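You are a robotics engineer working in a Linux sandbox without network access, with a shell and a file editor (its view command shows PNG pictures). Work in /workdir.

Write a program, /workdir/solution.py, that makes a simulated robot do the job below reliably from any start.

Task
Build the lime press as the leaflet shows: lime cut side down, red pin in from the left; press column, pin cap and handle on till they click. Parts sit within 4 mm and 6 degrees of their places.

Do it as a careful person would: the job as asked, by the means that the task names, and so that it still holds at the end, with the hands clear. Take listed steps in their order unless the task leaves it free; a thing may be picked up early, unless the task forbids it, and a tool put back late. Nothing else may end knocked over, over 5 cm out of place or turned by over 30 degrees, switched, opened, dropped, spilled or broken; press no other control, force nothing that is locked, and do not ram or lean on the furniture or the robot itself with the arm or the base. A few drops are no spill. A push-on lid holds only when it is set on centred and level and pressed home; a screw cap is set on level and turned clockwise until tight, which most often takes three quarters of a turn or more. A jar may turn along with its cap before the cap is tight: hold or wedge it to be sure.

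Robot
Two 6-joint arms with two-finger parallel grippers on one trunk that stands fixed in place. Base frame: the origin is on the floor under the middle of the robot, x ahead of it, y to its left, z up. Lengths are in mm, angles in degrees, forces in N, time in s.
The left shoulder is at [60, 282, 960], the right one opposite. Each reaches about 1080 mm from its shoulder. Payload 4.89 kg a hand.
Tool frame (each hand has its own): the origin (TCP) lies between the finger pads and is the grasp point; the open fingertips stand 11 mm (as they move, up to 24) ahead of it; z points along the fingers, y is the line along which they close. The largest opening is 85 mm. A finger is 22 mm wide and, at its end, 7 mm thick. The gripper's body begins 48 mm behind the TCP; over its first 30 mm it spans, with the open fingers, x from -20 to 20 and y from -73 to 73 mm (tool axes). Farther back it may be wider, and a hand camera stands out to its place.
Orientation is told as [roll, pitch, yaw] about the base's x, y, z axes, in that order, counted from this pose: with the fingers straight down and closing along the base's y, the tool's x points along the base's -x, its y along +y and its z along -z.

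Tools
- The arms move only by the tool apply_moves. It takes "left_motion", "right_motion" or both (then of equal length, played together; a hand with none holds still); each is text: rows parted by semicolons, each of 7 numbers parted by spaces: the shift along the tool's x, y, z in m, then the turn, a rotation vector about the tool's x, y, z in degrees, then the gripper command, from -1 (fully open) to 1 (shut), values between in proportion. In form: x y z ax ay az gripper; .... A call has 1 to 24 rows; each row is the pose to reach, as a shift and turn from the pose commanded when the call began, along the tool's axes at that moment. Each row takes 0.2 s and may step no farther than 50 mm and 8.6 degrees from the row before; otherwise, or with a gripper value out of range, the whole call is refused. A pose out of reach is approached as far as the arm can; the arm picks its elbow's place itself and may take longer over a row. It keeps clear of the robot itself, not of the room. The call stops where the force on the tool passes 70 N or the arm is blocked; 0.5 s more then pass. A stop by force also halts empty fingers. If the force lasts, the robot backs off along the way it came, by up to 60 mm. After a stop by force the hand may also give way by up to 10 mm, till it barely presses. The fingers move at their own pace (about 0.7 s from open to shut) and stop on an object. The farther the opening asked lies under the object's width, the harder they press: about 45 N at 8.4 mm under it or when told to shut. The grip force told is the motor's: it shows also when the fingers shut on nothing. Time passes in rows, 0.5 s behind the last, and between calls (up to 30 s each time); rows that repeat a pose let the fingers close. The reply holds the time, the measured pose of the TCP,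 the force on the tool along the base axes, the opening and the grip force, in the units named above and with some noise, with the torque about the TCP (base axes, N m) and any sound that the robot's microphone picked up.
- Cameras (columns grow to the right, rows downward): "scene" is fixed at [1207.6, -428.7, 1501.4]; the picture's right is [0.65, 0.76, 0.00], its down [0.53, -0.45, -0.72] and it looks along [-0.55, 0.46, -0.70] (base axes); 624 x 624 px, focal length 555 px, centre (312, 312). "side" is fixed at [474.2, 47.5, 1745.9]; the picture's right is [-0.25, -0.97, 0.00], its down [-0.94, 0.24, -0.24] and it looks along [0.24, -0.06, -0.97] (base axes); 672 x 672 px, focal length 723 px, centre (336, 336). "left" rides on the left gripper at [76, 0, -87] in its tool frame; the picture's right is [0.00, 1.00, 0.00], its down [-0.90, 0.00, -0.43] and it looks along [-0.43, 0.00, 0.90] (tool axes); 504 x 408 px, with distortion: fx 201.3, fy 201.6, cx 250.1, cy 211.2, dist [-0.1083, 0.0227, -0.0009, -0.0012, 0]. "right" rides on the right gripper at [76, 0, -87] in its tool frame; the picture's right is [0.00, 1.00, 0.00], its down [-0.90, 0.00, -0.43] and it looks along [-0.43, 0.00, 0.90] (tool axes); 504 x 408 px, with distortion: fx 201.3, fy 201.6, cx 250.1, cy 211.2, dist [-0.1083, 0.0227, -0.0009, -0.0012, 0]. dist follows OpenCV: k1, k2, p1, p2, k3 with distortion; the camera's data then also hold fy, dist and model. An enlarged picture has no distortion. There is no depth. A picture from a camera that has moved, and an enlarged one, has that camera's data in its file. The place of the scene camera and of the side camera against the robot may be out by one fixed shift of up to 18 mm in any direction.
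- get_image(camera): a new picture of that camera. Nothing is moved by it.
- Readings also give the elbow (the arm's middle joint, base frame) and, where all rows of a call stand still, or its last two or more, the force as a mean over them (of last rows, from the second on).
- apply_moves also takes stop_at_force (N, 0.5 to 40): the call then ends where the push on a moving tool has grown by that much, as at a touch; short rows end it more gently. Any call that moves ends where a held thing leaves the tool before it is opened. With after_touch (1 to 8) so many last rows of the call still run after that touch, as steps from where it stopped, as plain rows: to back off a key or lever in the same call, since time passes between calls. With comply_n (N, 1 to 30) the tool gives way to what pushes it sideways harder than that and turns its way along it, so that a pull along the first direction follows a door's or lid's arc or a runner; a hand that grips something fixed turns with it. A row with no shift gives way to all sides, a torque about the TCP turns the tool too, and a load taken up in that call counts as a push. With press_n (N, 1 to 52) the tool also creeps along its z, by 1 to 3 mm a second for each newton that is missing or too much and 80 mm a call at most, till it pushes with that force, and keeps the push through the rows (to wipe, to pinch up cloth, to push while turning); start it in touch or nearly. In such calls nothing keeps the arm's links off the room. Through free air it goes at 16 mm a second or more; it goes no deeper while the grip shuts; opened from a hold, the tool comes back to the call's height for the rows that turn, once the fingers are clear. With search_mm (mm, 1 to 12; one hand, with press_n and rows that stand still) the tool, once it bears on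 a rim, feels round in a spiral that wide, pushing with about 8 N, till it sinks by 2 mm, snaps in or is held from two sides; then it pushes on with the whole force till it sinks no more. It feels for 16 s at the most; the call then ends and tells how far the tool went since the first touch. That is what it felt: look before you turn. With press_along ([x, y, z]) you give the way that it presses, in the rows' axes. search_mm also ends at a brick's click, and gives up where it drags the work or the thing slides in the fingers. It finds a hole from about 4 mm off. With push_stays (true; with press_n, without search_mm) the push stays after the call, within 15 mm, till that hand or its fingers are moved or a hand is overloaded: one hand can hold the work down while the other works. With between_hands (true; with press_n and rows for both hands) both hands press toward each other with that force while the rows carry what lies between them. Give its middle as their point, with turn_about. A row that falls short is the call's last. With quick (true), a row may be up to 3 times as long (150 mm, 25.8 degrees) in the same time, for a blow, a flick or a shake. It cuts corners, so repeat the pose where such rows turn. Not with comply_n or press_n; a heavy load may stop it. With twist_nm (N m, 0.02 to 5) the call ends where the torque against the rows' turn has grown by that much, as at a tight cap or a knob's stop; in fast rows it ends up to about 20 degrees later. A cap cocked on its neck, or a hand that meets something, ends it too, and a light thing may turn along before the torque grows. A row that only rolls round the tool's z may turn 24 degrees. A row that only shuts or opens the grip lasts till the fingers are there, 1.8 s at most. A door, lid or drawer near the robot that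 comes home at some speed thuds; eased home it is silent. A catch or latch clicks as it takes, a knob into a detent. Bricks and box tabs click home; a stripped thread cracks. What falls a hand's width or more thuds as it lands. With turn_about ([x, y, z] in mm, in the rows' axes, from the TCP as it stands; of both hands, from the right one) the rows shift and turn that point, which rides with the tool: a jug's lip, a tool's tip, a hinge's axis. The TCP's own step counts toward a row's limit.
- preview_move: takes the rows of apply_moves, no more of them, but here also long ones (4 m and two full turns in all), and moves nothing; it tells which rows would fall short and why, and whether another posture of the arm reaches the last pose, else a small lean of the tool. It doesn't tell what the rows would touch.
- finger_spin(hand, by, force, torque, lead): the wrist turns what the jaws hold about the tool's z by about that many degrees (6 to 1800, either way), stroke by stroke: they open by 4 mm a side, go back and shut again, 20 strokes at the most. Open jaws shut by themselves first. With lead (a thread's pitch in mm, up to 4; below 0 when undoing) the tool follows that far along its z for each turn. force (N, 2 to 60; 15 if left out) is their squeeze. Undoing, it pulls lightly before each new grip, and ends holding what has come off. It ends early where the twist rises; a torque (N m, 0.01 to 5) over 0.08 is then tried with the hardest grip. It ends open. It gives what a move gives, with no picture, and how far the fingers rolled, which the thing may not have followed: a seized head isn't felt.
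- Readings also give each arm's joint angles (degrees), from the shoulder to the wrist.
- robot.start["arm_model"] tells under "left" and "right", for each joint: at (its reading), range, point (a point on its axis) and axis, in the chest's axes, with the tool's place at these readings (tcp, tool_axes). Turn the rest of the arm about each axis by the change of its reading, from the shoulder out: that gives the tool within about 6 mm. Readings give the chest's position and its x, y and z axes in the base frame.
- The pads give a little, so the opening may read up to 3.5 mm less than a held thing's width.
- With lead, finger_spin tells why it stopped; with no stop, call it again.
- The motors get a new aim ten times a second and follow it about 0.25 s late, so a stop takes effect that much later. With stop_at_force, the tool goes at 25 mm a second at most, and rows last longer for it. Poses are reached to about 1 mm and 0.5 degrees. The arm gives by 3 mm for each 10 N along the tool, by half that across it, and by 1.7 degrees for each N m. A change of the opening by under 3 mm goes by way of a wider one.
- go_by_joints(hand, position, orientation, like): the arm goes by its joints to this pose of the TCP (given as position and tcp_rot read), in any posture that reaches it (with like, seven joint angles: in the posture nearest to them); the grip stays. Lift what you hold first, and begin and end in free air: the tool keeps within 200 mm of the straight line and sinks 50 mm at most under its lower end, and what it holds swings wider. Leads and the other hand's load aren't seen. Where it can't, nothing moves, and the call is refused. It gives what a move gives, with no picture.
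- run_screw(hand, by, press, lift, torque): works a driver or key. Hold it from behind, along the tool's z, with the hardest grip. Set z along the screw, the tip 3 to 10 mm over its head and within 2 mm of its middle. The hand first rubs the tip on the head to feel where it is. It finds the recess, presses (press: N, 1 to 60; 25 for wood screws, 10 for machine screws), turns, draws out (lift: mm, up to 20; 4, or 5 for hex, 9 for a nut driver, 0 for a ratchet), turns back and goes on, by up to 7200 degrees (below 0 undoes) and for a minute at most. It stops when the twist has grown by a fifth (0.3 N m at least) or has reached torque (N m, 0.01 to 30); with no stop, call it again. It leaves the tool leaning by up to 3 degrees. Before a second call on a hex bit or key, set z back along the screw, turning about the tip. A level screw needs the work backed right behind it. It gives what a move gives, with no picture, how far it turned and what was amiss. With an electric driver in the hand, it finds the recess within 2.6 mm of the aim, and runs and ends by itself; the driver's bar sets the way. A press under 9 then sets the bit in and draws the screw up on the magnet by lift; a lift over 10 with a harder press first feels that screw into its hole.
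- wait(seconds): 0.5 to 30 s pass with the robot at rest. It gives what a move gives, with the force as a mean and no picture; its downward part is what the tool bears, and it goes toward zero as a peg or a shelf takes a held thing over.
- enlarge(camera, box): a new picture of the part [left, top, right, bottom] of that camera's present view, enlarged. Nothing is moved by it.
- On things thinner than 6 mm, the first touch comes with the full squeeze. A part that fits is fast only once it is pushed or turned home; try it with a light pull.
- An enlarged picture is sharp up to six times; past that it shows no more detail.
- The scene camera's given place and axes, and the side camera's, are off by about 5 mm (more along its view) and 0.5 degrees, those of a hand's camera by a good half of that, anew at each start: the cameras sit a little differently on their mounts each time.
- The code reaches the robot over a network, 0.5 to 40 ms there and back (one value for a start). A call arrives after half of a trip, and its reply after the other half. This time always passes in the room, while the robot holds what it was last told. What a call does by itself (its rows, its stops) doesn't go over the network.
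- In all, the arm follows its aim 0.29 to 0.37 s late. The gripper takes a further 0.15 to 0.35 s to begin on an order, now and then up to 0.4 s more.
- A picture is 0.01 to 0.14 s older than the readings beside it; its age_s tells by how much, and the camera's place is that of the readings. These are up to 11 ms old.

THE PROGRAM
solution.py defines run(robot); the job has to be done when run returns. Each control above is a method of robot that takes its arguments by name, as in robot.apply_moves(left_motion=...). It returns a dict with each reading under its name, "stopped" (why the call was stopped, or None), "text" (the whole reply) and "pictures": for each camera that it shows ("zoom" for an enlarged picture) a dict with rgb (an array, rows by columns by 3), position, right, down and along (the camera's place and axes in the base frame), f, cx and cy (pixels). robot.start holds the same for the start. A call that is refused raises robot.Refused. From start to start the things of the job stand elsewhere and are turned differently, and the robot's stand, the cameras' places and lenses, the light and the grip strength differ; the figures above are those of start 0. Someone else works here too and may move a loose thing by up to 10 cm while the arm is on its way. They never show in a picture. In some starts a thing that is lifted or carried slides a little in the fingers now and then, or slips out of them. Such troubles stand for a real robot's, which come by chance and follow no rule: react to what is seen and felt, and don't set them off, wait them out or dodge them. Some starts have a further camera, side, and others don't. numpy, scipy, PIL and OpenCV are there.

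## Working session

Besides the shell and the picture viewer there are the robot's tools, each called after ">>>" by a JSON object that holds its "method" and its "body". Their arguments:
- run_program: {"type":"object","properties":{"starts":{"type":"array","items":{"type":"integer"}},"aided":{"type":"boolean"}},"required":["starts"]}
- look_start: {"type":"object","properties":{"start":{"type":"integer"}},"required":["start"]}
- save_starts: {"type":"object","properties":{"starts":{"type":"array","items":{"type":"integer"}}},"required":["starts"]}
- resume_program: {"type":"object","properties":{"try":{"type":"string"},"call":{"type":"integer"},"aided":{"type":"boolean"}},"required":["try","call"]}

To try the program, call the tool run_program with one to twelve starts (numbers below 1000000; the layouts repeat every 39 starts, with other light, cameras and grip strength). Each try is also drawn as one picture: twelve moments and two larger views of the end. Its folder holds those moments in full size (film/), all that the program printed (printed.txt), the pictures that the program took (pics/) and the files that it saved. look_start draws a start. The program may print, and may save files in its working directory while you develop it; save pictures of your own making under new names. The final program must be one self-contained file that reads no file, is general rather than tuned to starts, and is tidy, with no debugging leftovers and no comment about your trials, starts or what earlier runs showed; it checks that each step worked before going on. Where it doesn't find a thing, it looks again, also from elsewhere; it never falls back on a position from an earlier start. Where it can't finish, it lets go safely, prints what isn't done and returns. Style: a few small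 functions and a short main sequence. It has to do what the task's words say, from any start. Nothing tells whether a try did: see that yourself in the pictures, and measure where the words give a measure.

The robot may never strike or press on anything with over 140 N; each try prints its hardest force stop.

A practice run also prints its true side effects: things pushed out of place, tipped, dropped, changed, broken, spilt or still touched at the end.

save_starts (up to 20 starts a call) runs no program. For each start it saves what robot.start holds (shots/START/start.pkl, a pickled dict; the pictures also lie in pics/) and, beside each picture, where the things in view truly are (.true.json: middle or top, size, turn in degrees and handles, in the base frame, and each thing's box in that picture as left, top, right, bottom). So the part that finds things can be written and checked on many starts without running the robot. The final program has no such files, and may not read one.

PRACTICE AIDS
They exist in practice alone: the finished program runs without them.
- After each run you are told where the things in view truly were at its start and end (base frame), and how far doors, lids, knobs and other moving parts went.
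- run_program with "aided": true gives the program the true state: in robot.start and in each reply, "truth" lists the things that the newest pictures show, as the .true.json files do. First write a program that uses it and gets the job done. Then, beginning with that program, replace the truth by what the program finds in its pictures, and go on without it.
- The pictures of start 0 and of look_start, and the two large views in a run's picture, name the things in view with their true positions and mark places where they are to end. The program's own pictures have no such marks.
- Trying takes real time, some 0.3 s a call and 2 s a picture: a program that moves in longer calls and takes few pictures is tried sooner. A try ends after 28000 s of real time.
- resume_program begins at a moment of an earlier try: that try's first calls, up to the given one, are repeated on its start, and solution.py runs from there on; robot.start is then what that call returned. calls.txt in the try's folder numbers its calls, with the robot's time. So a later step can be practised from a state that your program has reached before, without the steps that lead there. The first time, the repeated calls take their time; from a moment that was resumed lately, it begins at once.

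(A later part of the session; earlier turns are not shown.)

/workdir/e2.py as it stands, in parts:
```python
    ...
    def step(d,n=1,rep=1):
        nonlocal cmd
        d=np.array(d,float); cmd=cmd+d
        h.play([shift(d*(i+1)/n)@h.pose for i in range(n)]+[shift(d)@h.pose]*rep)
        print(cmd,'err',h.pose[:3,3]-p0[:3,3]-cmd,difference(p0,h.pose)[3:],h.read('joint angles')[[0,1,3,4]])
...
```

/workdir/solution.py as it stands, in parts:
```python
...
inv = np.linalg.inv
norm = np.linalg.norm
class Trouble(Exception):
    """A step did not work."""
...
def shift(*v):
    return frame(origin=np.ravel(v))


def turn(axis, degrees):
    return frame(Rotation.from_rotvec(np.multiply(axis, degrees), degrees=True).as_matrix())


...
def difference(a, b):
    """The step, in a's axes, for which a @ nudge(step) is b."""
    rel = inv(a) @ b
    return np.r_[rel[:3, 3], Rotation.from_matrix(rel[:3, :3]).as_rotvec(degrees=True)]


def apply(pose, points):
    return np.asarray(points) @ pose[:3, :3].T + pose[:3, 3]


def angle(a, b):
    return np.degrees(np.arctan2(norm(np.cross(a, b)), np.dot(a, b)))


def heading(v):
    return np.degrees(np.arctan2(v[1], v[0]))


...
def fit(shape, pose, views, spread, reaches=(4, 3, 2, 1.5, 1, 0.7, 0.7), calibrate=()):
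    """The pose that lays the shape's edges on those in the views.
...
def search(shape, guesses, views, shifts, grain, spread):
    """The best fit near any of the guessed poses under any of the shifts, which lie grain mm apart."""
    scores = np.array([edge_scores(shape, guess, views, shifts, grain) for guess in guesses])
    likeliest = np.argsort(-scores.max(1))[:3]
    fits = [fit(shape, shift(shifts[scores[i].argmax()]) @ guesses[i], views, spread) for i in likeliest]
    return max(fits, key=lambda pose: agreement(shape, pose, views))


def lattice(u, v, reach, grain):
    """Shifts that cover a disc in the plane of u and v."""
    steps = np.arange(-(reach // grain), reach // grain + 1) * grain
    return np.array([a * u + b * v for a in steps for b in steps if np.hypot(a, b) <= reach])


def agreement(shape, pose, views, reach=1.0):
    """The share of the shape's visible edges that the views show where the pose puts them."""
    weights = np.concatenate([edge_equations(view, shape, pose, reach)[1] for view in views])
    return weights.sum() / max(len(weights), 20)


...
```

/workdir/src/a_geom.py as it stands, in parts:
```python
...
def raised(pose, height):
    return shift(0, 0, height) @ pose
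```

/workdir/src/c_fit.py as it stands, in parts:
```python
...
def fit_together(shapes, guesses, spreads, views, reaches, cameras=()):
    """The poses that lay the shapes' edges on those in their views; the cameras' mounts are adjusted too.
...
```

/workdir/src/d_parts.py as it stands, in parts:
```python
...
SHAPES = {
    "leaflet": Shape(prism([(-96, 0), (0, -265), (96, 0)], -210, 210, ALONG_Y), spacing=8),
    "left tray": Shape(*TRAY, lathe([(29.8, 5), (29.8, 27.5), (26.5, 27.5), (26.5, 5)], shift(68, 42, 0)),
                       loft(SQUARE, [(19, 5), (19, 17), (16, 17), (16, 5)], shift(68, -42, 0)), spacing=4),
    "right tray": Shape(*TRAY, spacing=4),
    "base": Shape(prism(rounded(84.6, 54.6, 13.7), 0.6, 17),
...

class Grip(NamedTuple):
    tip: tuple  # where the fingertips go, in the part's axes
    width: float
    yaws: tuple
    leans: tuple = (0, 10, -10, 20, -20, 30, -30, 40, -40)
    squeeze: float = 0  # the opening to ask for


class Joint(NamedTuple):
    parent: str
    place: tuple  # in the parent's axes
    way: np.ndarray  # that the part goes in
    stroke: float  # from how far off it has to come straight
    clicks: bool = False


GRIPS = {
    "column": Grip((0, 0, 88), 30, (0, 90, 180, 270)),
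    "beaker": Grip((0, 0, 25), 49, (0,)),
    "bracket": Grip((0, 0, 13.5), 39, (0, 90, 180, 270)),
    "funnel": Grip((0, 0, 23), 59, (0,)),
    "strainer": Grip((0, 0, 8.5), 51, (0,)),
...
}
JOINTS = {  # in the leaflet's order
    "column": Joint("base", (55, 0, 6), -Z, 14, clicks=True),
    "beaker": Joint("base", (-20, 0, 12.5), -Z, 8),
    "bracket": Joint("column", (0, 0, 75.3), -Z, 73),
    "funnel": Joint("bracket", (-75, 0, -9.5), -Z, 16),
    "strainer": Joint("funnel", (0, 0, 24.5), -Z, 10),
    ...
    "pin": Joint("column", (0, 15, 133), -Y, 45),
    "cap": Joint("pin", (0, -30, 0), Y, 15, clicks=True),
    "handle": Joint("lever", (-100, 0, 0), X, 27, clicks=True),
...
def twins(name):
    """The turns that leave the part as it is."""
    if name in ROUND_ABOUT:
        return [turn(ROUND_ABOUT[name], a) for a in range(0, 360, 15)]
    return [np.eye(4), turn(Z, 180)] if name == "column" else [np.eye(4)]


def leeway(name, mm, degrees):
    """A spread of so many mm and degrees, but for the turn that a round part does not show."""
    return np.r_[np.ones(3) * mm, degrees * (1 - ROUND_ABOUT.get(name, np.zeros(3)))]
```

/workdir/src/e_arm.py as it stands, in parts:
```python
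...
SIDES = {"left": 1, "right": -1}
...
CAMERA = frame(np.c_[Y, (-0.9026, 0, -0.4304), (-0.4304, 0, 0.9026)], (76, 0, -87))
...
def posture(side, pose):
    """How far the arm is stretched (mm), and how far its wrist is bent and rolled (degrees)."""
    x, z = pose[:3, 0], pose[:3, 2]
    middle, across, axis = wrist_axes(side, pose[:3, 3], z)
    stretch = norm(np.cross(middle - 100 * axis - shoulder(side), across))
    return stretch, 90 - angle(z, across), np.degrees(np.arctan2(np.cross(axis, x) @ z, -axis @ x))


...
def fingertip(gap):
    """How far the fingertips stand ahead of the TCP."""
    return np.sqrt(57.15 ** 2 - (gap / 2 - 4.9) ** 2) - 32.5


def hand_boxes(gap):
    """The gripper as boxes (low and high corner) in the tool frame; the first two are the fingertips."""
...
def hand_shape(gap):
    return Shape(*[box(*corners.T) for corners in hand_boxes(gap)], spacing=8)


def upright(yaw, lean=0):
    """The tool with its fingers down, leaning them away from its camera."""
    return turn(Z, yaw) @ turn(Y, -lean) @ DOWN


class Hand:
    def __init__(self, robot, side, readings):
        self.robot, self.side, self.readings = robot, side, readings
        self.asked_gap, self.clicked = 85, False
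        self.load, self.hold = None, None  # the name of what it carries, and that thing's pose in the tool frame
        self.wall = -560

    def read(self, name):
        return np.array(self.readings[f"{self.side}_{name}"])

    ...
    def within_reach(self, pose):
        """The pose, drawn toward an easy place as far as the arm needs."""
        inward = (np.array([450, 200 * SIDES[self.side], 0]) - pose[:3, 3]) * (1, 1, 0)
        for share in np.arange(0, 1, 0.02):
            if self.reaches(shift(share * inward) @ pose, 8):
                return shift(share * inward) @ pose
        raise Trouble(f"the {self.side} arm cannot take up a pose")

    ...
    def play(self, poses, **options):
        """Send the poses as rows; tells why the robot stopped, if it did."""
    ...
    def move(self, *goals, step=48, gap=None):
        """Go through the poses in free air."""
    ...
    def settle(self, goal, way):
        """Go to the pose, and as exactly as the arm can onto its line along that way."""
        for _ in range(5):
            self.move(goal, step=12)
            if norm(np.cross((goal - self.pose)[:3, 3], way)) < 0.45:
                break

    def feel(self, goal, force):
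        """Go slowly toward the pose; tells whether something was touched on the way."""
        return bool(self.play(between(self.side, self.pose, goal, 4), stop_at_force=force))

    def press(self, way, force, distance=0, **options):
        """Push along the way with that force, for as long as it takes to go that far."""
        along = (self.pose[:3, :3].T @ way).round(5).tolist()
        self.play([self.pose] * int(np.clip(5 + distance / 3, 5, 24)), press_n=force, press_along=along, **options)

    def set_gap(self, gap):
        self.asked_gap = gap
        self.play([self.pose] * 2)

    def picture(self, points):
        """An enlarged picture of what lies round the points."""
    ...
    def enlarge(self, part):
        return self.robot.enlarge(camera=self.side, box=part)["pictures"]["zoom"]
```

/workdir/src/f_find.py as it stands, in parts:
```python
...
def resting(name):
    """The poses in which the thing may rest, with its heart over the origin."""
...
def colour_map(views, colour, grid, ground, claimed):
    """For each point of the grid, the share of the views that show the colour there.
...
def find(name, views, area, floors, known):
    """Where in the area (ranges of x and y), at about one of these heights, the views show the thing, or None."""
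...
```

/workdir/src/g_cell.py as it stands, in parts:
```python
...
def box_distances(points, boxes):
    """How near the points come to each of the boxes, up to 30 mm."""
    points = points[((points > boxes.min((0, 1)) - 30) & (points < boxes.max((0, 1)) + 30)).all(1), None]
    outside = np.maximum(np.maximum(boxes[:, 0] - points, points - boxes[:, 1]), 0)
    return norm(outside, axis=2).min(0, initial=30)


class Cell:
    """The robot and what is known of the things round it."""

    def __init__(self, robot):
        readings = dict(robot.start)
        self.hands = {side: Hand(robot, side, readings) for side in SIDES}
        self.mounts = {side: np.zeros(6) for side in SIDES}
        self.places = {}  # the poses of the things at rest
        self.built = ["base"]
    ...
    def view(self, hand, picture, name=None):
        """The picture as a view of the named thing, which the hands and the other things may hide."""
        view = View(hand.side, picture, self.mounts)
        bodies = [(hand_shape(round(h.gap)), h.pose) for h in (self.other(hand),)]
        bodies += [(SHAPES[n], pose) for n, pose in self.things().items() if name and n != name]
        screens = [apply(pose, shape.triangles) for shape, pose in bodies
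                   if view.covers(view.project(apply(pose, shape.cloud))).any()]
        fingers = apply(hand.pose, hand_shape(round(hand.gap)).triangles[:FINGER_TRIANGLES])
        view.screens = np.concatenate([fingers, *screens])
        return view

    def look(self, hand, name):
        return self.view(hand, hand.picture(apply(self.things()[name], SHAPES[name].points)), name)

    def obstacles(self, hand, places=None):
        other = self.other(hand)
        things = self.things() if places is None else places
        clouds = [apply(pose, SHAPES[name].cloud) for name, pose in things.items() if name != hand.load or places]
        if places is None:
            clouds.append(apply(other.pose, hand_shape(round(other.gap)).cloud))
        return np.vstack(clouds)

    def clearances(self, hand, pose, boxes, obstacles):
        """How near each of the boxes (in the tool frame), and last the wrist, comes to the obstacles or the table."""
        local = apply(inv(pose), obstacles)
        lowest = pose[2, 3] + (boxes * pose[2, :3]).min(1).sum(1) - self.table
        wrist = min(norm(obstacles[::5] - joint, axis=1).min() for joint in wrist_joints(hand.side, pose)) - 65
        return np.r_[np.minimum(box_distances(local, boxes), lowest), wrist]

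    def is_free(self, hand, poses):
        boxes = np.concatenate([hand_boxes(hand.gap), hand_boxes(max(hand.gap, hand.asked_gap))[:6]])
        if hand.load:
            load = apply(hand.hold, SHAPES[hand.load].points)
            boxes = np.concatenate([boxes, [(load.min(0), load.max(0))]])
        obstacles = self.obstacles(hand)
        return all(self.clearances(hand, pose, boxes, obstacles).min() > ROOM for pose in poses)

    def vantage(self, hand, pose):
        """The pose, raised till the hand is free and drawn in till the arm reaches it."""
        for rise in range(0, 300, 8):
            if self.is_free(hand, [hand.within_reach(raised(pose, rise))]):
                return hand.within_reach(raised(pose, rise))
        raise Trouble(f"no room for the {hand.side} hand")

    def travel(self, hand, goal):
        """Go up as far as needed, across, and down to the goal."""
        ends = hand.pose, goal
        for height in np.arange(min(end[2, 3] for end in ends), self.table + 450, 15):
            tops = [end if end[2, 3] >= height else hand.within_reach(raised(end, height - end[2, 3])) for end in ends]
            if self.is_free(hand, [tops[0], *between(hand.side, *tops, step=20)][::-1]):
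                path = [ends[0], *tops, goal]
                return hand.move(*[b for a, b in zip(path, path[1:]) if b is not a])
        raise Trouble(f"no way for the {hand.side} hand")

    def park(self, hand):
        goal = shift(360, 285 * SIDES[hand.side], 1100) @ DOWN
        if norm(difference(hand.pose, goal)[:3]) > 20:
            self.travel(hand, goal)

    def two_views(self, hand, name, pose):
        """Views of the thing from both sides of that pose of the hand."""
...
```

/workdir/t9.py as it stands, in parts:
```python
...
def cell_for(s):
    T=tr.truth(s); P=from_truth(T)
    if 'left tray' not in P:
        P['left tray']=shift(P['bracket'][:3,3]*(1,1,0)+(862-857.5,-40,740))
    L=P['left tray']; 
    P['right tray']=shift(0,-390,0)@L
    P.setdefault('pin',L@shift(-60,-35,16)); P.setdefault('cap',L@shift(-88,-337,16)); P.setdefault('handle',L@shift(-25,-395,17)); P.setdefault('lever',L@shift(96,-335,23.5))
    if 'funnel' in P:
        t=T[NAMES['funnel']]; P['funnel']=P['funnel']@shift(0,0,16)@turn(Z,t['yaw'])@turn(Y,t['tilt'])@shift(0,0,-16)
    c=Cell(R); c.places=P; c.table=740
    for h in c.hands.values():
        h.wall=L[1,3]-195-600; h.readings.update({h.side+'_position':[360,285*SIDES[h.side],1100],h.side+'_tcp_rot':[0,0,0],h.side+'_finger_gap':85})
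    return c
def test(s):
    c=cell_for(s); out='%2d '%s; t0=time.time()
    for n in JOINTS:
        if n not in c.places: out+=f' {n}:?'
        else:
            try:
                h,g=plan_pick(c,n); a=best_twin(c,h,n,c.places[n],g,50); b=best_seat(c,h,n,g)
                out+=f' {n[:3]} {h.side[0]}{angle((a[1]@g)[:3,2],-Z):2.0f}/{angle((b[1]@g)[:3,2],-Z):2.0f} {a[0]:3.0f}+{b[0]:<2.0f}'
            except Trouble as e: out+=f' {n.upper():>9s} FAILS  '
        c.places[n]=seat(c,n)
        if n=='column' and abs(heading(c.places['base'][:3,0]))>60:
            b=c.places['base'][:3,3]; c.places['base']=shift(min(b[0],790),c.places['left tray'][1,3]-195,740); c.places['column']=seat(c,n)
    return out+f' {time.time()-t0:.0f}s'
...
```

```bash
cd /workdir && python3 - <<'E'
p='src/d_parts.py'; s=open(p).read()
a=s.index('class Grip('); b=s.index('class Joint(')
s=s[:a]+'''class Grip(NamedTuple):
    tip: tuple  # where the fingertips go, in the part's axes
    width: float
    yaws: tuple
    leans: range = range(-40, 41, 10)


'''+s[b:]
a=s.index('GRIPS = {'); b=s.index('JOINTS = {')
s=s[:a]+'''GRIPS = {  # a second grip serves where the first cannot
    "column": [Grip((0, 0, 88), 30, (0, 90, 180, 270))],
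    "beaker": [Grip((0, 0, 25), 49, (0,))],
    "bracket": [Grip((0, 0, 13.5), 39, (0, 90, 180, 270)), Grip((-75, 0, 2), 64, (-40, -20, 0, 20, 40))],
    "funnel": [Grip((0, 0, 23), 59, (0,), range(-70, 71, 10))],
    "strainer": [Grip((0, 0, 8.5), 51, (0,))],
    "lime": [Grip((0, 0, 6.3), 42, (0,))],
    "lever": [Grip((-42, 0, -5), 12, (0, 180))],
    "pin": [Grip((0, 16.9, -9.4), 22, (-90,), range(28, 29))],
    "cap": [Grip((0, -17.7, -9.4), 22, (90,), range(28, 29))],
    "handle": [Grip((-35, 0, -6), 24, (0, 180))],
}
SOFT_GAPS = {"lime": 37}
'''+s[b:]
s=s.replace('"cap": Joint("pin", (0, -30, 0), Y, 15, clicks=True)','"cap": Joint("column", (0, -15, 133), Y, 15, clicks=True)')
open(p,'w').write(s)

p='src/g_cell.py'; s=open(p).read()
s=s.replace('hand_boxes(max(hand.gap, hand.asked_gap))[:6]])','hand_boxes(hand.gap if hand.load else hand.asked_gap)])')
s=s.replace('np.arange(min(end[2, 3] for end in ends), self.table + 450, 15)','min(end[2, 3] for end in ends) + np.arange(0, 400, 15)')
s=s.replace('''        bodies = [(hand_shape(round(h.gap)), h.pose) for h in (self.other(hand),)]
''','''        bodies = [(hand_shape(round(self.other(hand).gap)), self.other(hand).pose)]
''')
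a=s.index('    def obstacles('); b=s.index('    def clearances(')
s=s[:a]+'''    def obstacles(self, hand):
        """Points on the other hand and on all things but this hand's load."""
        other = self.other(hand)
        things = {name: pose for name, pose in self.things().items() if name != hand.load}
        return np.vstack([apply(other.pose, hand_shape(round(other.gap)).cloud), *clouds(things)])

'''+s[b:]
s=s.replace('''class Cell:''','''def clouds(things):
    return [apply(pose, SHAPES[name].cloud) for name, pose in things.items()]


class Cell:''')
open(p,'w').write(s)
E
cat > src/h_plan.py <<'E'


# ---------------------------------------------------------------- choosing grasps

OPEN_BY = 13  # mm over a part's width


class Grasp(NamedTuple):
    pose: np.ndarray  # of the tool, in the part's axes
    width: float


def grasps(grip):
    """The grip at each of its yaws and leans; leaning, the fingers' lower corners keep their height."""
    for yaw, lean in itertools.product(grip.yaws, grip.leans):
        corner = 11 * np.sin(np.radians(lean))
        tip = shift(grip.tip) @ turn(Z, yaw) @ shift(corner, 0, abs(corner))
        yield Grasp(tip @ upright(0, lean) @ shift(0, 0, -fingertip(grip.width)), grip.width)


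def awkwardness(cell, hand, pose, gap, rise, obstacles):
    """How bad a pose is to take or leave a part in, coming from that much higher; over 100 where it won't do."""
    tilt = angle(pose[:3, 2], -Z)
    if tilt > 73 or not (hand.reaches(pose, 14) and hand.reaches(raised(pose, rise), 9)):
        return np.inf
    room = cell.clearances(hand, pose, hand_boxes(gap), obstacles)
    tips, fingers, rest = room[:2].min(), room[2:6].min(), room[6:].min()
    stretch, _, roll = posture(hand.side, pose)
    crowding = np.maximum(0, [4 - tips, 6 - fingers, (20 - rest) / 3]) ** 2 / 4
    return (tilt / 20) ** 2 + (roll / 120) ** 2 + max(0, stretch - 740) / 40 + crowding.sum() + 100 * (room.min() <= 0)


def seat(cell, name):
    joint = JOINTS[name]
    return cell.places[joint.parent] @ shift(joint.place)


def best_twin(cell, hand, name, pose, grasp, rise):
    """Of the part's poses that equal this one, the least awkward for that grasp: its awkwardness and the pose."""
    obstacles = np.vstack(clouds({**cell.places, name: pose}))
    options = [pose @ twin for twin in twins(name)]
    costs = [awkwardness(cell, hand, option @ grasp.pose, grasp.width + OPEN_BY, rise, obstacles) for option in options]
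    return min(costs), options[np.argmin(costs)]


def best_seat(cell, hand, name, grasp):
    joint = JOINTS[name]
    return best_twin(cell, hand, name, seat(cell, name), grasp, 15 - joint.way[2] * joint.stroke)


def plan_pick(cell, name):
    """The hand and grasp that suit both the part's place and its seat; the part's pose becomes the twin to take."""
    hands = [cell.hands[side] for side in {"pin": ["left"], "cap": ["right"]}.get(name, SIDES)]
    for grip in GRIPS[name]:
        least, plan = 100, None
        for hand, grasp in itertools.product(hands, grasps(grip)):
            cost, pose = best_twin(cell, hand, name, cell.places[name], grasp, 45)
            if cost < least and (cost := cost + best_seat(cell, hand, name, grasp)[0]) < least:
                least, plan = cost, (hand, grasp, pose)
        if plan:
            hand, grasp, cell.places[name] = plan
            LOG("plan", name, hand.side, round(least, 1), "tilt", round(angle((plan[2] @ grasp.pose)[:3, 2], -Z)))
            return hand, grasp
    raise Trouble(f"no hand can take the {name} to its place")


def base_path(cell, x, degrees):
    """Poses of the base as it is drawn to that x midway between the trays and then turned."""
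    base, trays = cell.places["base"], [cell.places[side + " tray"] for side in SIDES]
    draw = np.array([x, np.mean(trays, 0)[1, 3], base[2, 3]]) - base[:3, 3]
    drawn = [shift(share * draw) @ base for share in np.linspace(0, 1, int(norm(draw) / 8) + 2)]
    return drawn[1:] + [drawn[-1] @ turn(Z, a) for a in np.linspace(0, degrees, int(abs(degrees) / 5) + 2)[1:]]


def plan_turn(cell):
    """The hand, its grasp on the column and the base's path that turn the base's front toward the robot."""
    base = cell.places["base"]
    loose = {name: pose for name, pose in cell.places.items() if name not in cell.built and "tray" not in name}
    obstacles, outline = np.vstack(clouds(loose)), np.array([[(-71, -55, 0), (71, 55, 150)], [(-85, -41, 0), (85, 41, 150)],
                                                             [(-81, -51, 0), (81, 51, 150)]])
    column, options = inv(base) @ cell.places["column"], []
    for x, degrees in itertools.product(base[0, 3] + np.arange(-120, 41, 20), -heading(base[:3, 0]) + np.array([-360, 0, 360])):
        path = base_path(cell, x, degrees)
        room = min(box_distances(apply(inv(pose), obstacles), outline).min() for pose in path[::2])
        for hand, grasp in itertools.product(cell.hands.values(), grasps(GRIPS["column"][0]._replace(leans=[0]))):
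            poses = [pose @ column @ grasp.pose for pose in [base, *path[::4], path[-1]]]
            if abs(degrees) < 240 and all(hand.reaches(raised(pose, 60), 8) for pose in poses):
                rolls = [posture(hand.side, pose)[2] for pose in poses]
                if abs(np.diff(rolls)).max() < 90:
                    cost = abs(x - base[0, 3]) / 60 + max(0, x - 780) / 30 + max(0, 12 - room) + max(map(abs, rolls)) / 100
                    options.append((cost, hand, grasp, path))
    if not options:
        raise Trouble("no hand can turn the base")
    return min(options, key=lambda option: option[0])[1:]
E
cat > src/i_look.py <<'E'


# ---------------------------------------------------------------- looking

SURE = 0.3  # the agreement from which a fit is believed


def survey(cell):
    """Wide views of the table; each survey looks from other places than the one before."""
    ahead, outward = [(0, 190), (40, 290), (-40, 130)][cell.surveys % 3]
    cell.surveys += 1
    views = []
    for x, lean in ((520, 0), (650, 8), (780, 20)):
        for hand in cell.hands.values():
            eye = np.array([x + ahead, outward * SIDES[hand.side], 1150])
            cell.travel(hand, cell.vantage(hand, shift(eye - (upright(0, lean) @ CAMERA)[:3, 3]) @ upright(0, lean)))
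        for hand, part in itertools.product(cell.hands.values(), ([0, 15, 309, 265], [195, 15, 504, 265])):
            views.append(cell.view(hand, hand.enlarge(part)))
    return views


def search_area(cell, name):
    """The ranges of x and y in which to look for the thing, and the heights on which it may stand."""
    if "base" not in cell.places:
        return ((400, 1100), (-300, 300)), [cell.table] if cell.table else range(680, 821, 20)
    x, y, z = cell.places["base"][:3, 3]
    if name == "leaflet":
        return ((x + 80, x + 400), (y - 150, y + 150)), [z]
    if "tray" in name:
        return ((x - 200, x + 200), sorted(y + SIDES[name.split()[0]] * np.array([100, 350]))), [z]
    x, y, _ = np.mean([cell.places[side + " tray"][:3, 3] for side in SIDES], 0)
    return ((x - 165, x + 280), (y - 520, y + 520)), [z + 2.5]


def search_for(cell, name, views=()):
    """Find the thing on the table, in these views or else in new ones; tells the views that showed it."""
    cell.places.pop(name, None)
    for fresh in (not views, True, True):
        views = survey(cell) if fresh else views
        pose = find(name, views, *search_area(cell, name), cell.places)
        if pose is not None:
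            cell.places[name] = pose
            TRUTH(cell, name)
            return views
    raise Trouble(f"the {name} is nowhere to be seen")


def calibrate(cell):
    """Look at the base from all round, to learn how the cameras sit on the hands and how high the table is."""
    base, views = cell.places["base"], []
    for hand in cell.hands.values():
        side = SIDES[hand.side]
        cell.park(cell.other(hand))
        aim = np.array([min(base[0, 3] - 30, 740), base[1, 3] + 50 * side, base[2, 3]])
        for yaw, lean in ((0, 25), (-90, 20), (0, -15), (90, 20), (130, 0)):
            camera = upright(side * yaw, lean) @ CAMERA @ turn(X, 12)
            pose = shift(aim - 290 * camera[:3, 2] - camera[:3, 3]) @ upright(side * yaw, lean)
            cell.travel(hand, cell.vantage(hand, raised(pose, max(0, base[2, 3] + 205 - pose[2, 3]))))
            views.append(cell.look(hand, "base"))
    reaches = (14, 12, 10, 8, 6, 4, 3, 2, 1.5, 1, 1, 0.7, 0.7, 0.7)
    base, = fit_together([SHAPES["base"]], [base], [(10, 10, 15, 0, 0, 5)], [views], reaches, SIDES)
    LOG("calibrated", cell.mounts, [round(agreement(SHAPES["base"], base, [v]), 2) for v in views])
    if min(agreement(SHAPES["base"], base, [v for v in views if v.camera == side]) for side in SIDES) < 0.4:
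        raise Trouble("the cameras' views of the base do not agree")
    cell.places["base"], cell.table = base, base[2, 3]
    TRUTH(cell, "base")


def find_wall(cell, views):
    """The y at which the table ends on the right, against the wall."""
    x, y, z = cell.places["right tray"][:3, 3]
    grid = np.stack(np.meshgrid(x + np.arange(-120, 121, 4), y - np.arange(200, 600, 4), [z]), -1)[:, :, 0]
    wood = colour_map(views, "wood", grid, grid.reshape(-1, 3), []).mean(1)
    return grid[np.flatnonzero(wood > 0.4 * wood.max())[-1], 0, 1]


def find_everything(cell):
    views = search_for(cell, "base")
    cell.table = cell.places["base"][2, 3]
    views = search_for(cell, "leaflet", views)
    calibrate(cell)
    for name in list(LOOKS)[1:]:
        views = search_for(cell, name, views)
    cell.hands["right"].wall = find_wall(cell, views)
    LOG("wall", cell.hands["right"].wall)


def hover(cell, name, pose):
    """That pose of the tool, raised till the fingertips are well over the part."""
    top = apply(cell.places[name], SHAPES[name].points)[:, 2].max()
    return raised(pose, max(45, top + 40 - pose[2, 3]))


def accept(cell, name, pose, views):
    """Take the pose as the thing's place if each view bears it out; else the thing counts as lost."""
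    support = [agreement(SHAPES[name], pose, [view]) for view in views]
    LOG("  seen", name, difference(cell.places[name], pose), np.round(support, 2))
    if np.mean(support) > SURE and min(support) > SURE / 2:
        cell.places[name] = pose
        TRUTH(cell, name)
        return True
    del cell.places[name]
    return False


def locate(cell, hand, name, pose):
    """Look closely at a loose thing from round that pose of the hand; tells whether it is there."""
    views, known = cell.two_views(hand, name, pose), cell.places[name]
    spot = (*apply(known, LOOKS[name].heart)[:2], apply(known, SHAPES[name].points)[:, 2].min())
    guesses = [known] + [shift(spot) @ turn(Z, heading(known[:3, 0])) @ rest for rest in resting(name)]
    found = search(SHAPES[name], guesses, views, lattice(X, Y, 10, 2), 2, leeway(name, 4, 4))
    return accept(cell, name, found, views)


def relocate_press(cell, before):
    """Find the base anew; what is built on it has gone along."""
    cell.places = before
    old = before["base"]
    parts = {name: inv(old) @ cell.places.pop(name) for name in cell.built}
    try:
        search_for(cell, "base")
    finally:
        cell.places.update({name: cell.places.get("base", old) @ place for name, place in parts.items()})


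def refresh(cell, hand, name, pose):
    """Look at a part of the press from round that pose of the hand, to have its place as this hand sees it."""
    for reaches in ((3, 2, 1.5, 1, 0.7, 0.7), ):
        views, before = cell.two_views(hand, name, pose), dict(cell.places)
        degrees = np.array([0.2, 3 if name == "lever" else 0.2, 1])
        if not accept(cell, name, fit(SHAPES[name], before[name], views, leeway(name, 1.5, degrees), reaches), views):
            relocate_press(cell, before)
            raise Trouble(f"the {name} was not where it had been")


def regauge(cell, hand):
    """See how the load sits in the hand: about as it was taken, unless the picture clearly shows it elsewhere."""
    name, tool = hand.load, hand.pose
    shape, views, held = SHAPES[name], [cell.look(hand, name)], tool @ hand.hold
    pads = tool @ shift(0, 0, 15)
    swung = [pads @ turn(Y, a) @ inv(pads) @ held for a in range(-20, 21, 5)]
    kept = fit(shape, held, views, leeway(name, 0.5, 0.5), (2, 1.5, 1, 0.7, 0.7))
    slid = search(shape, swung, views, lattice(tool[:3, 0], tool[:3, 2], 14, 2), 2, leeway(name, 2, 2))
    support = [agreement(shape, pose, views) for pose in (kept, slid)]
    LOG("  held", name, *[difference(pads, pose @ inv(held) @ pads) for pose in (kept, slid)], np.round(support, 2))
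    if max(support) < SURE:
        raise Trouble(f"the {name} is not seen in the hand")
    hand.hold = inv(tool) @ (slid if support[1] > support[0] + 0.1 else kept)
E
cat > src/j_steps.py <<'E'


# ---------------------------------------------------------------- the steps

ATTEMPTS = 5


def grips(hand, name, width):
    return max(width - 4.5, SOFT_GAPS.get(name, 0) + 1.2) < hand.gap < width + 3


def grab(cell, hand, name, grasp):
    """Come down on the part and shut the fingers on it."""
    goal = cell.places[name] @ grasp.pose
    hand.asked_gap = grasp.width + OPEN_BY
    cell.travel(hand, hand.within_reach(hover(cell, name, goal)))
    hand.move(raised(goal, 40))
    hand.feel(goal, 8)
    SAY(hand, "at", difference(goal, hand.pose))
    if norm((goal - hand.pose)[:3, 3]) > 3:
        raise Trouble(f"the fingers met something on their way to the {name}")
    hand.set_gap(SOFT_GAPS.get(name, 0))
    SAY(hand, "shut")
    if not grips(hand, name, grasp.width):
        raise Trouble(f"the fingers missed the {name}")


def fetch(cell, name):
    """Take the part up, after a close look by the hand that takes it; tells that hand."""
    seen_by = None
    for _ in range(ATTEMPTS):
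        if name not in cell.places:
            search_for(cell, name)
        hand, grasp = plan_pick(cell, name)
        if hand is seen_by:
            break
        cell.park(cell.other(hand))
        hand.asked_gap = 85
        seen_by = locate(cell, hand, name, hover(cell, name, cell.places[name] @ grasp.pose)) and hand
    else:
        raise Trouble(f"the {name} could not be made out from close by")
    grab(cell, hand, name, grasp)
    hold = inv(hand.pose) @ cell.places.pop(name)
    hand.take(name, shift(0, inv(grasp.pose)[1, 3] - hold[1, 3], 0) @ hold, grasp.width)
    hand.move(raised(hand.pose, 40), step=20)
    return hand


def let_go(cell, hand):
    """Open the fingers and rise clear."""
    if hand.load:
        cell.places[hand.load], hand.load = hand.pose @ hand.hold, None
    hand.set_gap(min(85, hand.gap + OPEN_BY - 2))
    hand.move(hand.within_reach(raised(hand.pose, 25)), cell.vantage(hand, raised(hand.pose, 40)), step=25)


def aim(cell, hand):
    """Look at the seat and at the load; tells the tool's pose with the load in its seat, and the way in."""
    name, joint = hand.load, JOINTS[hand.load]

    def goal_and_way():
        cost, pose = best_seat(cell, hand, name, Grasp(inv(hand.hold), hand.width))
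        if cost == np.inf:
            raise Trouble(f"the {name} cannot be brought to its place as it is held")
        return pose @ inv(hand.hold), cell.places[joint.parent][:3, :3] @ joint.way

    goal, way = goal_and_way()
    refresh(cell, hand, joint.parent, raised(shift(-joint.stroke * way) @ goal, 20))
    regauge(cell, hand)
    return goal_and_way()


def insert(cell, hand):
    """Bring the load into its seat, feeling for it where it catches; draws back if it doesn't go home."""
    name, joint = hand.load, JOINTS[hand.load]
    goal, way = aim(cell, hand)
    mouth = shift(-joint.stroke * way) @ goal

    def short():
        return (goal - hand.pose)[:3, 3] @ way

    def home():
        return hand.clicked if joint.clicks else short() < 2.5

    cell.travel(hand, shift(-10 * way) @ mouth)
    hand.settle(mouth, way)
    hand.clicked = False
    hand.feel(shift(2 * way) @ goal, 5)
    SAY(hand, "feel", difference(goal @ hand.hold, hand.pose @ hand.hold))
    if not home():
        hand.press(way, 8, short())
        SAY(hand, "press", difference(goal @ hand.hold, hand.pose @ hand.hold))
        if not home() and short() > 3:
            hand.press(way, 8, search_mm=4)
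            SAY(hand, "search", difference(goal @ hand.hold, hand.pose @ hand.hold))
        if not home() and short() < 4:
            hand.press(way, 12 if name == "handle" else 18)
            SAY(hand, "hard", difference(goal @ hand.hold, hand.pose @ hand.hold))
        hand.press(way, 2)
    if not home():
        hand.move(shift(-(joint.stroke + 10 - short()) * way) @ hand.pose, step=8)
        raise Trouble(f"the {name} did not go home")


def inspect(cell, hand, name):
    """Check by sight that the part sits in its place."""
    options = [seat(cell, name) @ twin for twin in twins(name)]
    meant = min(options, key=lambda pose: norm(difference(pose, cell.places[name])[3:]))
    cell.places[name] = meant
    views = cell.two_views(hand, name, hand.pose)
    if not accept(cell, name, fit(SHAPES[name], meant, views, leeway(name, 3, 3)), views):
        raise Trouble(f"the {name} is not seen in its place")
    miss = difference(meant, cell.places[name])
    if norm(miss[:3]) > 3.5 or norm(miss[3:]) > 5.5:
        raise Trouble(f"the {name} sits {norm(miss[:3]):.1f} mm and {norm(miss[3:]):.1f} degrees off its place")


def hold_pin(cell):
    """The left hand keeps the pin in against the push of the cap."""
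    hand, grasp = cell.hands["left"], next(grasps(GRIPS["pin"][0]))
    _, cell.places["pin"] = best_twin(cell, hand, "pin", cell.places["pin"], grasp, 15)
    grab(cell, hand, "pin", grasp)
    hand.press(-cell.places["column"][:3, 1], 6)
    SAY(hand, "backing")


def put_back(cell, hand):
    """Set the load down where it was taken."""
    goal = hand.taken @ inv(hand.hold)
    cell.travel(hand, cell.vantage(hand, raised(goal, 30)))
    hand.feel(raised(goal, -3), 4)
    let_go(cell, hand)


def recover(cell, keep):
    """After trouble: a hand keeps its load if it may and still has it; else it ends open and clear."""
    for hand in cell.hands.values():
        hand.play([hand.pose] * 2)
        if hand.load and not grips(hand, hand.load, hand.width):
            hand.load = None
        if hand.load and not keep:
            put_back(cell, hand)
        elif not hand.load and not (hand.gap > 20 and hand.asked_gap and cell.is_free(hand, [hand.pose])):
            let_go(cell, hand)


def add_part(cell, name):
    hand = next((hand for hand in cell.hands.values() if hand.load), None) or fetch(cell, name)
    if name == "cap":
        hold_pin(cell)
    insert(cell, hand)
    let_go(cell, hand)
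    if name == "cap":
        cell.hands["left"].press(-cell.places["column"][:3, 1], 1)
        let_go(cell, cell.hands["left"])
        cell.park(cell.hands["left"])
    inspect(cell, hand, name)
    cell.built.append(name)


def face_front(cell):
    """Where the base stands back to front, turn it round by its column."""
    if abs(heading(cell.places["base"][:3, 0])) < 30:
        return
    hand, grasp, path = plan_turn(cell)
    cell.park(cell.other(hand))
    refresh(cell, hand, "column", hover(cell, "column", cell.places["column"] @ grasp.pose))
    grab(cell, hand, "column", grasp)
    held = {name: inv(hand.pose) @ cell.places[name] for name in cell.built}
    hand.play([pose @ inv(held["base"]) for pose in path])
    SAY(hand, "turned")
    hand.press(-Z, 18)
    SAY(hand, "pressed")
    hand.press(-Z, 2)
    cell.places.update({name: hand.pose @ pose for name, pose in held.items()})
    let_go(cell, hand)
    before = dict(cell.places)
    if not locate(cell, hand, "base", raised(hand.pose, 30)):
        relocate_press(cell, before)
    cell.places["column"] = seat(cell, "column")
    if abs(heading(cell.places["base"][:3, 0])) > 30:
        raise Trouble("the base did not turn all the way")


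def persist(cell, step, *arguments):
    """Do the step, and again after trouble."""
    for attempt in range(ATTEMPTS):
        try:
            return step(cell, *arguments)
        except Trouble as trouble:
            print(f"{step.__name__.replace('_', ' ')}: {trouble}")
            recover(cell, keep=attempt in (0, 2))
    raise Trouble("too many attempts")


def run(robot):
    cell = Cell(robot)
    try:
        persist(cell, find_everything)
        for name in JOINTS:
            persist(cell, add_part, name)
            persist(cell, face_front)
        print("The press is built.")
    except (Trouble, robot.Refused) as trouble:
        print(f"Stopped: {trouble}. Not done:", ", ".join(name for name in JOINTS if name not in cell.built))
    for hand in cell.hands.values():
        cell.park(hand)
E
python3 - <<'E'
p='/workdir/src/e_arm.py'; s=open(p).read()
s=s.replace('''        self.load, self.hold = None, None  # the name of what it carries, and that thing's pose in the tool frame
        self.wall = -560
''','''        self.load = self.hold = self.width = self.taken = None
        self.wall = -560

    def take(self, name, hold, width):
        """Note what the hand carries: its name, its pose in the tool frame, its width and where it lay."""
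        self.load, self.hold, self.width, self.taken = name, hold, width, self.pose @ hold
''')
open(p,'w').write(s)
E
cat > x_log.py <<'E'


# ---- development hooks
import pickle, time, traceback
np.set_printoptions(precision=1,suppress=True,linewidth=200)
NAMES={'base':'press base','column':'press column','beaker':'juice beaker','bracket':'ring bracket','funnel':'press funnel','strainer':'press strainer','lime':'key lime half','lever':'press lever','pin':'pivot pin','cap':'pin cap','handle':'lever handle','left tray':'left press parts tray','right tray':'right press parts tray','leaflet':'lime press leaflet'}
DEV={'truth':{},'clock':0,'views':[],'calls':0}
def LOG(*a): print('%4.0f'%DEV['clock'],*[('['+' '.join('%.2f'%v for v in x)+']') if isinstance(x,np.ndarray) and len(x)==2 else x for x in a])
def SAY(h,tag,*a):
    r=h.readings; k=h.side
    LOG('  ',tag,k[0],*a,'F',r[k+'_ft_force'],'gap',r[k+'_finger_gap'],(r['stopped'] or '')[:60],[l[:120] for l in r['text'].split('\n') if not l.startswith(('left_','right_','left joints','right joints','chest','clock','stopped in'))] or '','#%d'%DEV['calls'])
def TRUTH(cell,name):
    t=DEV['truth'].get(NAMES[name])
    if t:
        p=cell.places[name]; pts=SHAPES[name].points; c=apply(p,(pts.min(0)+pts.max(0))/2); per=180 if name in('column','right tray','cap','handle') else 360
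        a=(heading(p[:3,0] if name not in('pin','cap') else -np.cross(Z,p[:3,1]))-t['yaw']-(-90 if name in('pin','cap') else 90)+per/2)%per-per/2
        LOG('     vs truth',name,c-t['centre'],'' if LOOKS[name].headings==ROUND else round(a),'tilt',t['tilt'])
class Spy:
    def __init__(s,r): s.r=r; s.start=r.start; s.Refused=r.Refused
    def __getattr__(s,n):
        def call(**k):
            out=getattr(s.r,n)(**k); DEV['calls']+=1; DEV['clock']=out.get('clock',DEV['clock']); DEV['truth'].update({t['name']:t for t in out.get('truth',[])})
            if n=='apply_moves':
                for l in out['text'].split('\n'):
                    if l.startswith('heard') and 'snap' not in l: LOG('   !',l,'#%d'%DEV['calls'])
                if out['stopped'] and 'as much as was asked' not in out['stopped']: LOG('   !',out['stopped'][:200],'#%d'%DEV['calls'])
            return out
        return call
_view=Cell.view
def _logged_view(self,hand,picture,name=None):
    DEV['views'].append(dict(side=hand.side,name=name,pic={**picture,'rgb':cv2.imencode('.jpg',picture['rgb'][...,::-1],[1,97])[1]},things=self.things(),load=hand.load,mounts={k:v.copy() for k,v in self.mounts.items()},hands={k:(h.pose,h.gap) for k,h in self.hands.items()},clock=DEV['clock'],call=DEV['calls'],truth=dict(DEV['truth'])))
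    return _view(self,hand,picture,name)
Cell.view=_logged_view
_run=run
def run(robot):
    import sys,io
    out=sys.stdout; f=open('log.txt','w')
    class Tee:
        def write(s,t):
            f.write(t); f.flush()
            if t.strip() and sys._getframe(1).f_code.co_name!='LOG': out.write(t+'\n')
        def flush(s): pass
    sys.stdout=Tee()
    try: _run(Spy(robot))
    except Exception: print(traceback.format_exc()[-1200:])
    finally:
        print('clock %.0f cpu %.0f'%(DEV['clock'],time.process_time())); sys.stdout=out; pickle.dump(DEV['views'],open('views.pkl','wb'))
E
cat > mk.py <<'E'
import sys,glob,re
src=''.join(open(f).read() for f in sorted(glob.glob('src/*.py')))
if 'final' in sys.argv: src=''.join(l for l in src.splitlines(True) if not re.match(r'\s*(LOG|SAY|TRUTH)\(',l))
else: src+=open('x_log.py').read()+''.join(open(a).read() for a in sys.argv[1:])
open('solution.py','w').write(src)
E
python3 - <<'E'
p='/workdir/t9.py'; s=open(p).read()
s=s.replace("turn(Z,t['yaw'])@turn(Y","turn(Z,{8: 330, 10: 90, 12: 0, 14: 180, 17: 330, 19: 0, 23: 90, 24: 15, 30: 0, 31: 0, 32: 15, 33: 0, 36: 15, 37: 0}.get(s,0))@turn(Y")
s=s.replace('(a[1]@g)','(a[1]@g.pose)').replace('(b[1]@g)','(b[1]@g.pose)').replace('g,50)','g,45)')
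s=s.replace("""            b=c.places['base'][:3,3]; c.places['base']=shift(min(b[0],790),c.places['left tray'][1,3]-195,740); c.places['column']=seat(c,n)""","""            c.built.append(n); h,g,path=plan_turn(c); out+=f' TURN {h.side[0]} {(path[-1]-c.places["base"])[:2,3].round()} {len(path)}'; c.places['base']=path[-1]; c.places['column']=seat(c,n)""")
open(p,'w').write(s)
E
OMP_NUM_THREADS=1 python3 t9.py 0 7 14 27 12 17 19 31 33 36 8 1 3 11 22 30 32
```

```text
 0  col l10/10   1+1  bea r20/20   1+1  bra l30/30   3+4  fun l10/10   1+0  str r10/10   0+0  lim l 0/ 0   0+0  lev r10/10   0+0  pin l28/31   3+3  cap r28/28   3+2  han r 0/ 0   0+0  15s
 7  col l 0/ 0   1+1  bea r20/20   1+1  bra l 0/ 0   1+1  fun l 0/ 0   0+0  str r 0/ 0   0+0  lim r10/10   0+0  lev r 0/ 0   0+0  pin l28/28   3+3  cap r28/28   3+2  han r 0/ 0   0+0  24s
14  col l10/10   1+1  bea r20/20   1+1  bra l 0/ 0   1+1  fun l23/10   1+0  str r 0/ 0   0+0  lim r10/10   0+0  lev r 0/ 0   0+0  pin l28/28   3+2  cap r28/28   3+2  han r 0/ 0   0+0  19s
27  col r40/40   4+5  bea r20/20   1+2  bra r20/20   2+2  fun r20/20   1+2  str r20/20   1+2  lim r20/20   1+2  lev r30/30   2+3  pin l28/40   3+6  cap r28/51   3+8  han r10/10   0+1  12s
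12  col l30/30   2+3  bea r30/30   3+2  bra l30/30   2+3  fun l39/70   5+12 str r10/10   0+1  lim r10/10   1+1  lev r20/20   1+1  pin l28/31   3+4  cap r28/31   3+4  han r 0/ 0   0+0  7s
17  col l20/20   1+2  bea r20/20   1+1  bra r10/10   2+1  fun l17/50   1+6  str r 0/ 0   0+0  lim r 0/ 0   0+0  lev r 0/ 0   0+0  pin l28/31   3+3  cap r28/28   3+2  han r 0/ 0   0+0  15s
19  col l 0/ 0   1+1  TURN l [-80.   1.] 44 bea r20/20   1+1  bra l10/10   0+1  fun l27/60   3+9  str r10/10   0+0  lim r20/20   2+1  lev r10/10   1+0  pin l28/28   3+2  cap r28/28   3+2  han r 0/ 0   0+0  13s
31  col l10/10   1+1  TURN r [-20.  -5.] 39 bea r20/20   1+1  bra l20/20   1+2  fun l17/50   2+6  str r 0/ 0   0+0  lim r 0/ 0   0+0  lev r 0/ 0   0+0  pin l28/28   3+3  cap r28/28   3+2  han r 0/ 0   0+0  13s
33  col r20/20   3+2  bea r30/30   3+2  bra l30/30   2+3  fun l37/70   7+12 str r 0/ 0   0+0  lim r 0/ 0   0+0  lev r10/10   0+0  pin l28/31   3+4  cap r28/28   3+2  han r 0/ 0   0+0  9s
36  col l30/30   3+3  bea r20/20   1+1  bra l10/10   0+1  fun l11/40   1+4  str r10/10   0+0  lim r10/10   0+0  lev r10/10   0+1  pin l28/28   3+2  cap r28/28   3+3  han r 0/ 0   0+0  11s
 8  col r10/10   1+2  bea r20/20   1+1  bra r20/20   2+2  fun l 7/40   1+4  str r10/10   0+0  lim r10/10   0+0  lev r10/10   0+1  pin l28/31   3+4  cap r28/28   3+3  han r 0/ 0   0+0  14s
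 1  col l10/10   1+1  TURN r [0. 3.] 35 bea r20/20   1+1  bra l10/10   0+3  fun l 0/ 0   0+0  str r 0/ 0   0+0  lim r 0/ 0   0+0  lev r 0/ 0   0+0  pin l28/28   3+2  cap r28/28   3+2  han r 0/ 0   0+0  23s
 3  col l10/10   1+1  TURN r [-100.   -3.] 47 bea r30/30   3+2  bra l10/10   0+1  fun l40/40   5+4  str r 0/ 0   0+0  lim r30/30   3+2  lev r10/10   0+0  pin l28/28   3+2  cap r28/28   3+2  han r 0/ 0   0+0  11s
11  col l20/20   2+2  TURN r [ 0. -1.] 33 bea r20/20   1+1  bra l10/10   0+1  fun l 0/ 0   0+0  str r10/10   0+0  lim r10/10   0+0  lev r 0/ 0   1+0  pin l28/28   3+2  cap r28/28   3+2  han r 0/ 0   0+0  18s
22  col r 0/ 0   1+1  TURN l [0. 2.] 36 bea r20/20   1+1  bra l 0/ 0   0+1  fun l 0/ 0   0+0  str r 0/ 0   0+0  lim r10/10   0+0  lev r 0/ 0   0+0  pin l28/28   3+2  cap r28/28   3+2  han r 0/ 0   0+0  23s
30  col r 0/ 0   1+1  TURN r [ 0. -3.] 35 bea r20/20   1+1  bra r 0/ 0   1+1  fun l15/20   1+1  str r 0/ 0   0+0  lim r 0/ 0   0+0  lev r 0/ 0   0+0  pin l28/28   3+2  cap r28/28   3+2  han r 0/ 0   0+0  24s
32  col l 0/ 0   1+1  TURN l [0. 5.] 37 bea l20/20   1+1  bra l 0/ 0   0+1  fun l 6/10   0+0  str r 0/ 0   0+0  lim r10/10   0+0  lev r 0/ 0   0+0  pin l28/28   3+2  cap r28/28   3+2  han r 0/ 0   0+0  22s
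```

```bash
cd /workdir && python3 mk.py && python3 -c "import solution"
```

```text
(no output)
```

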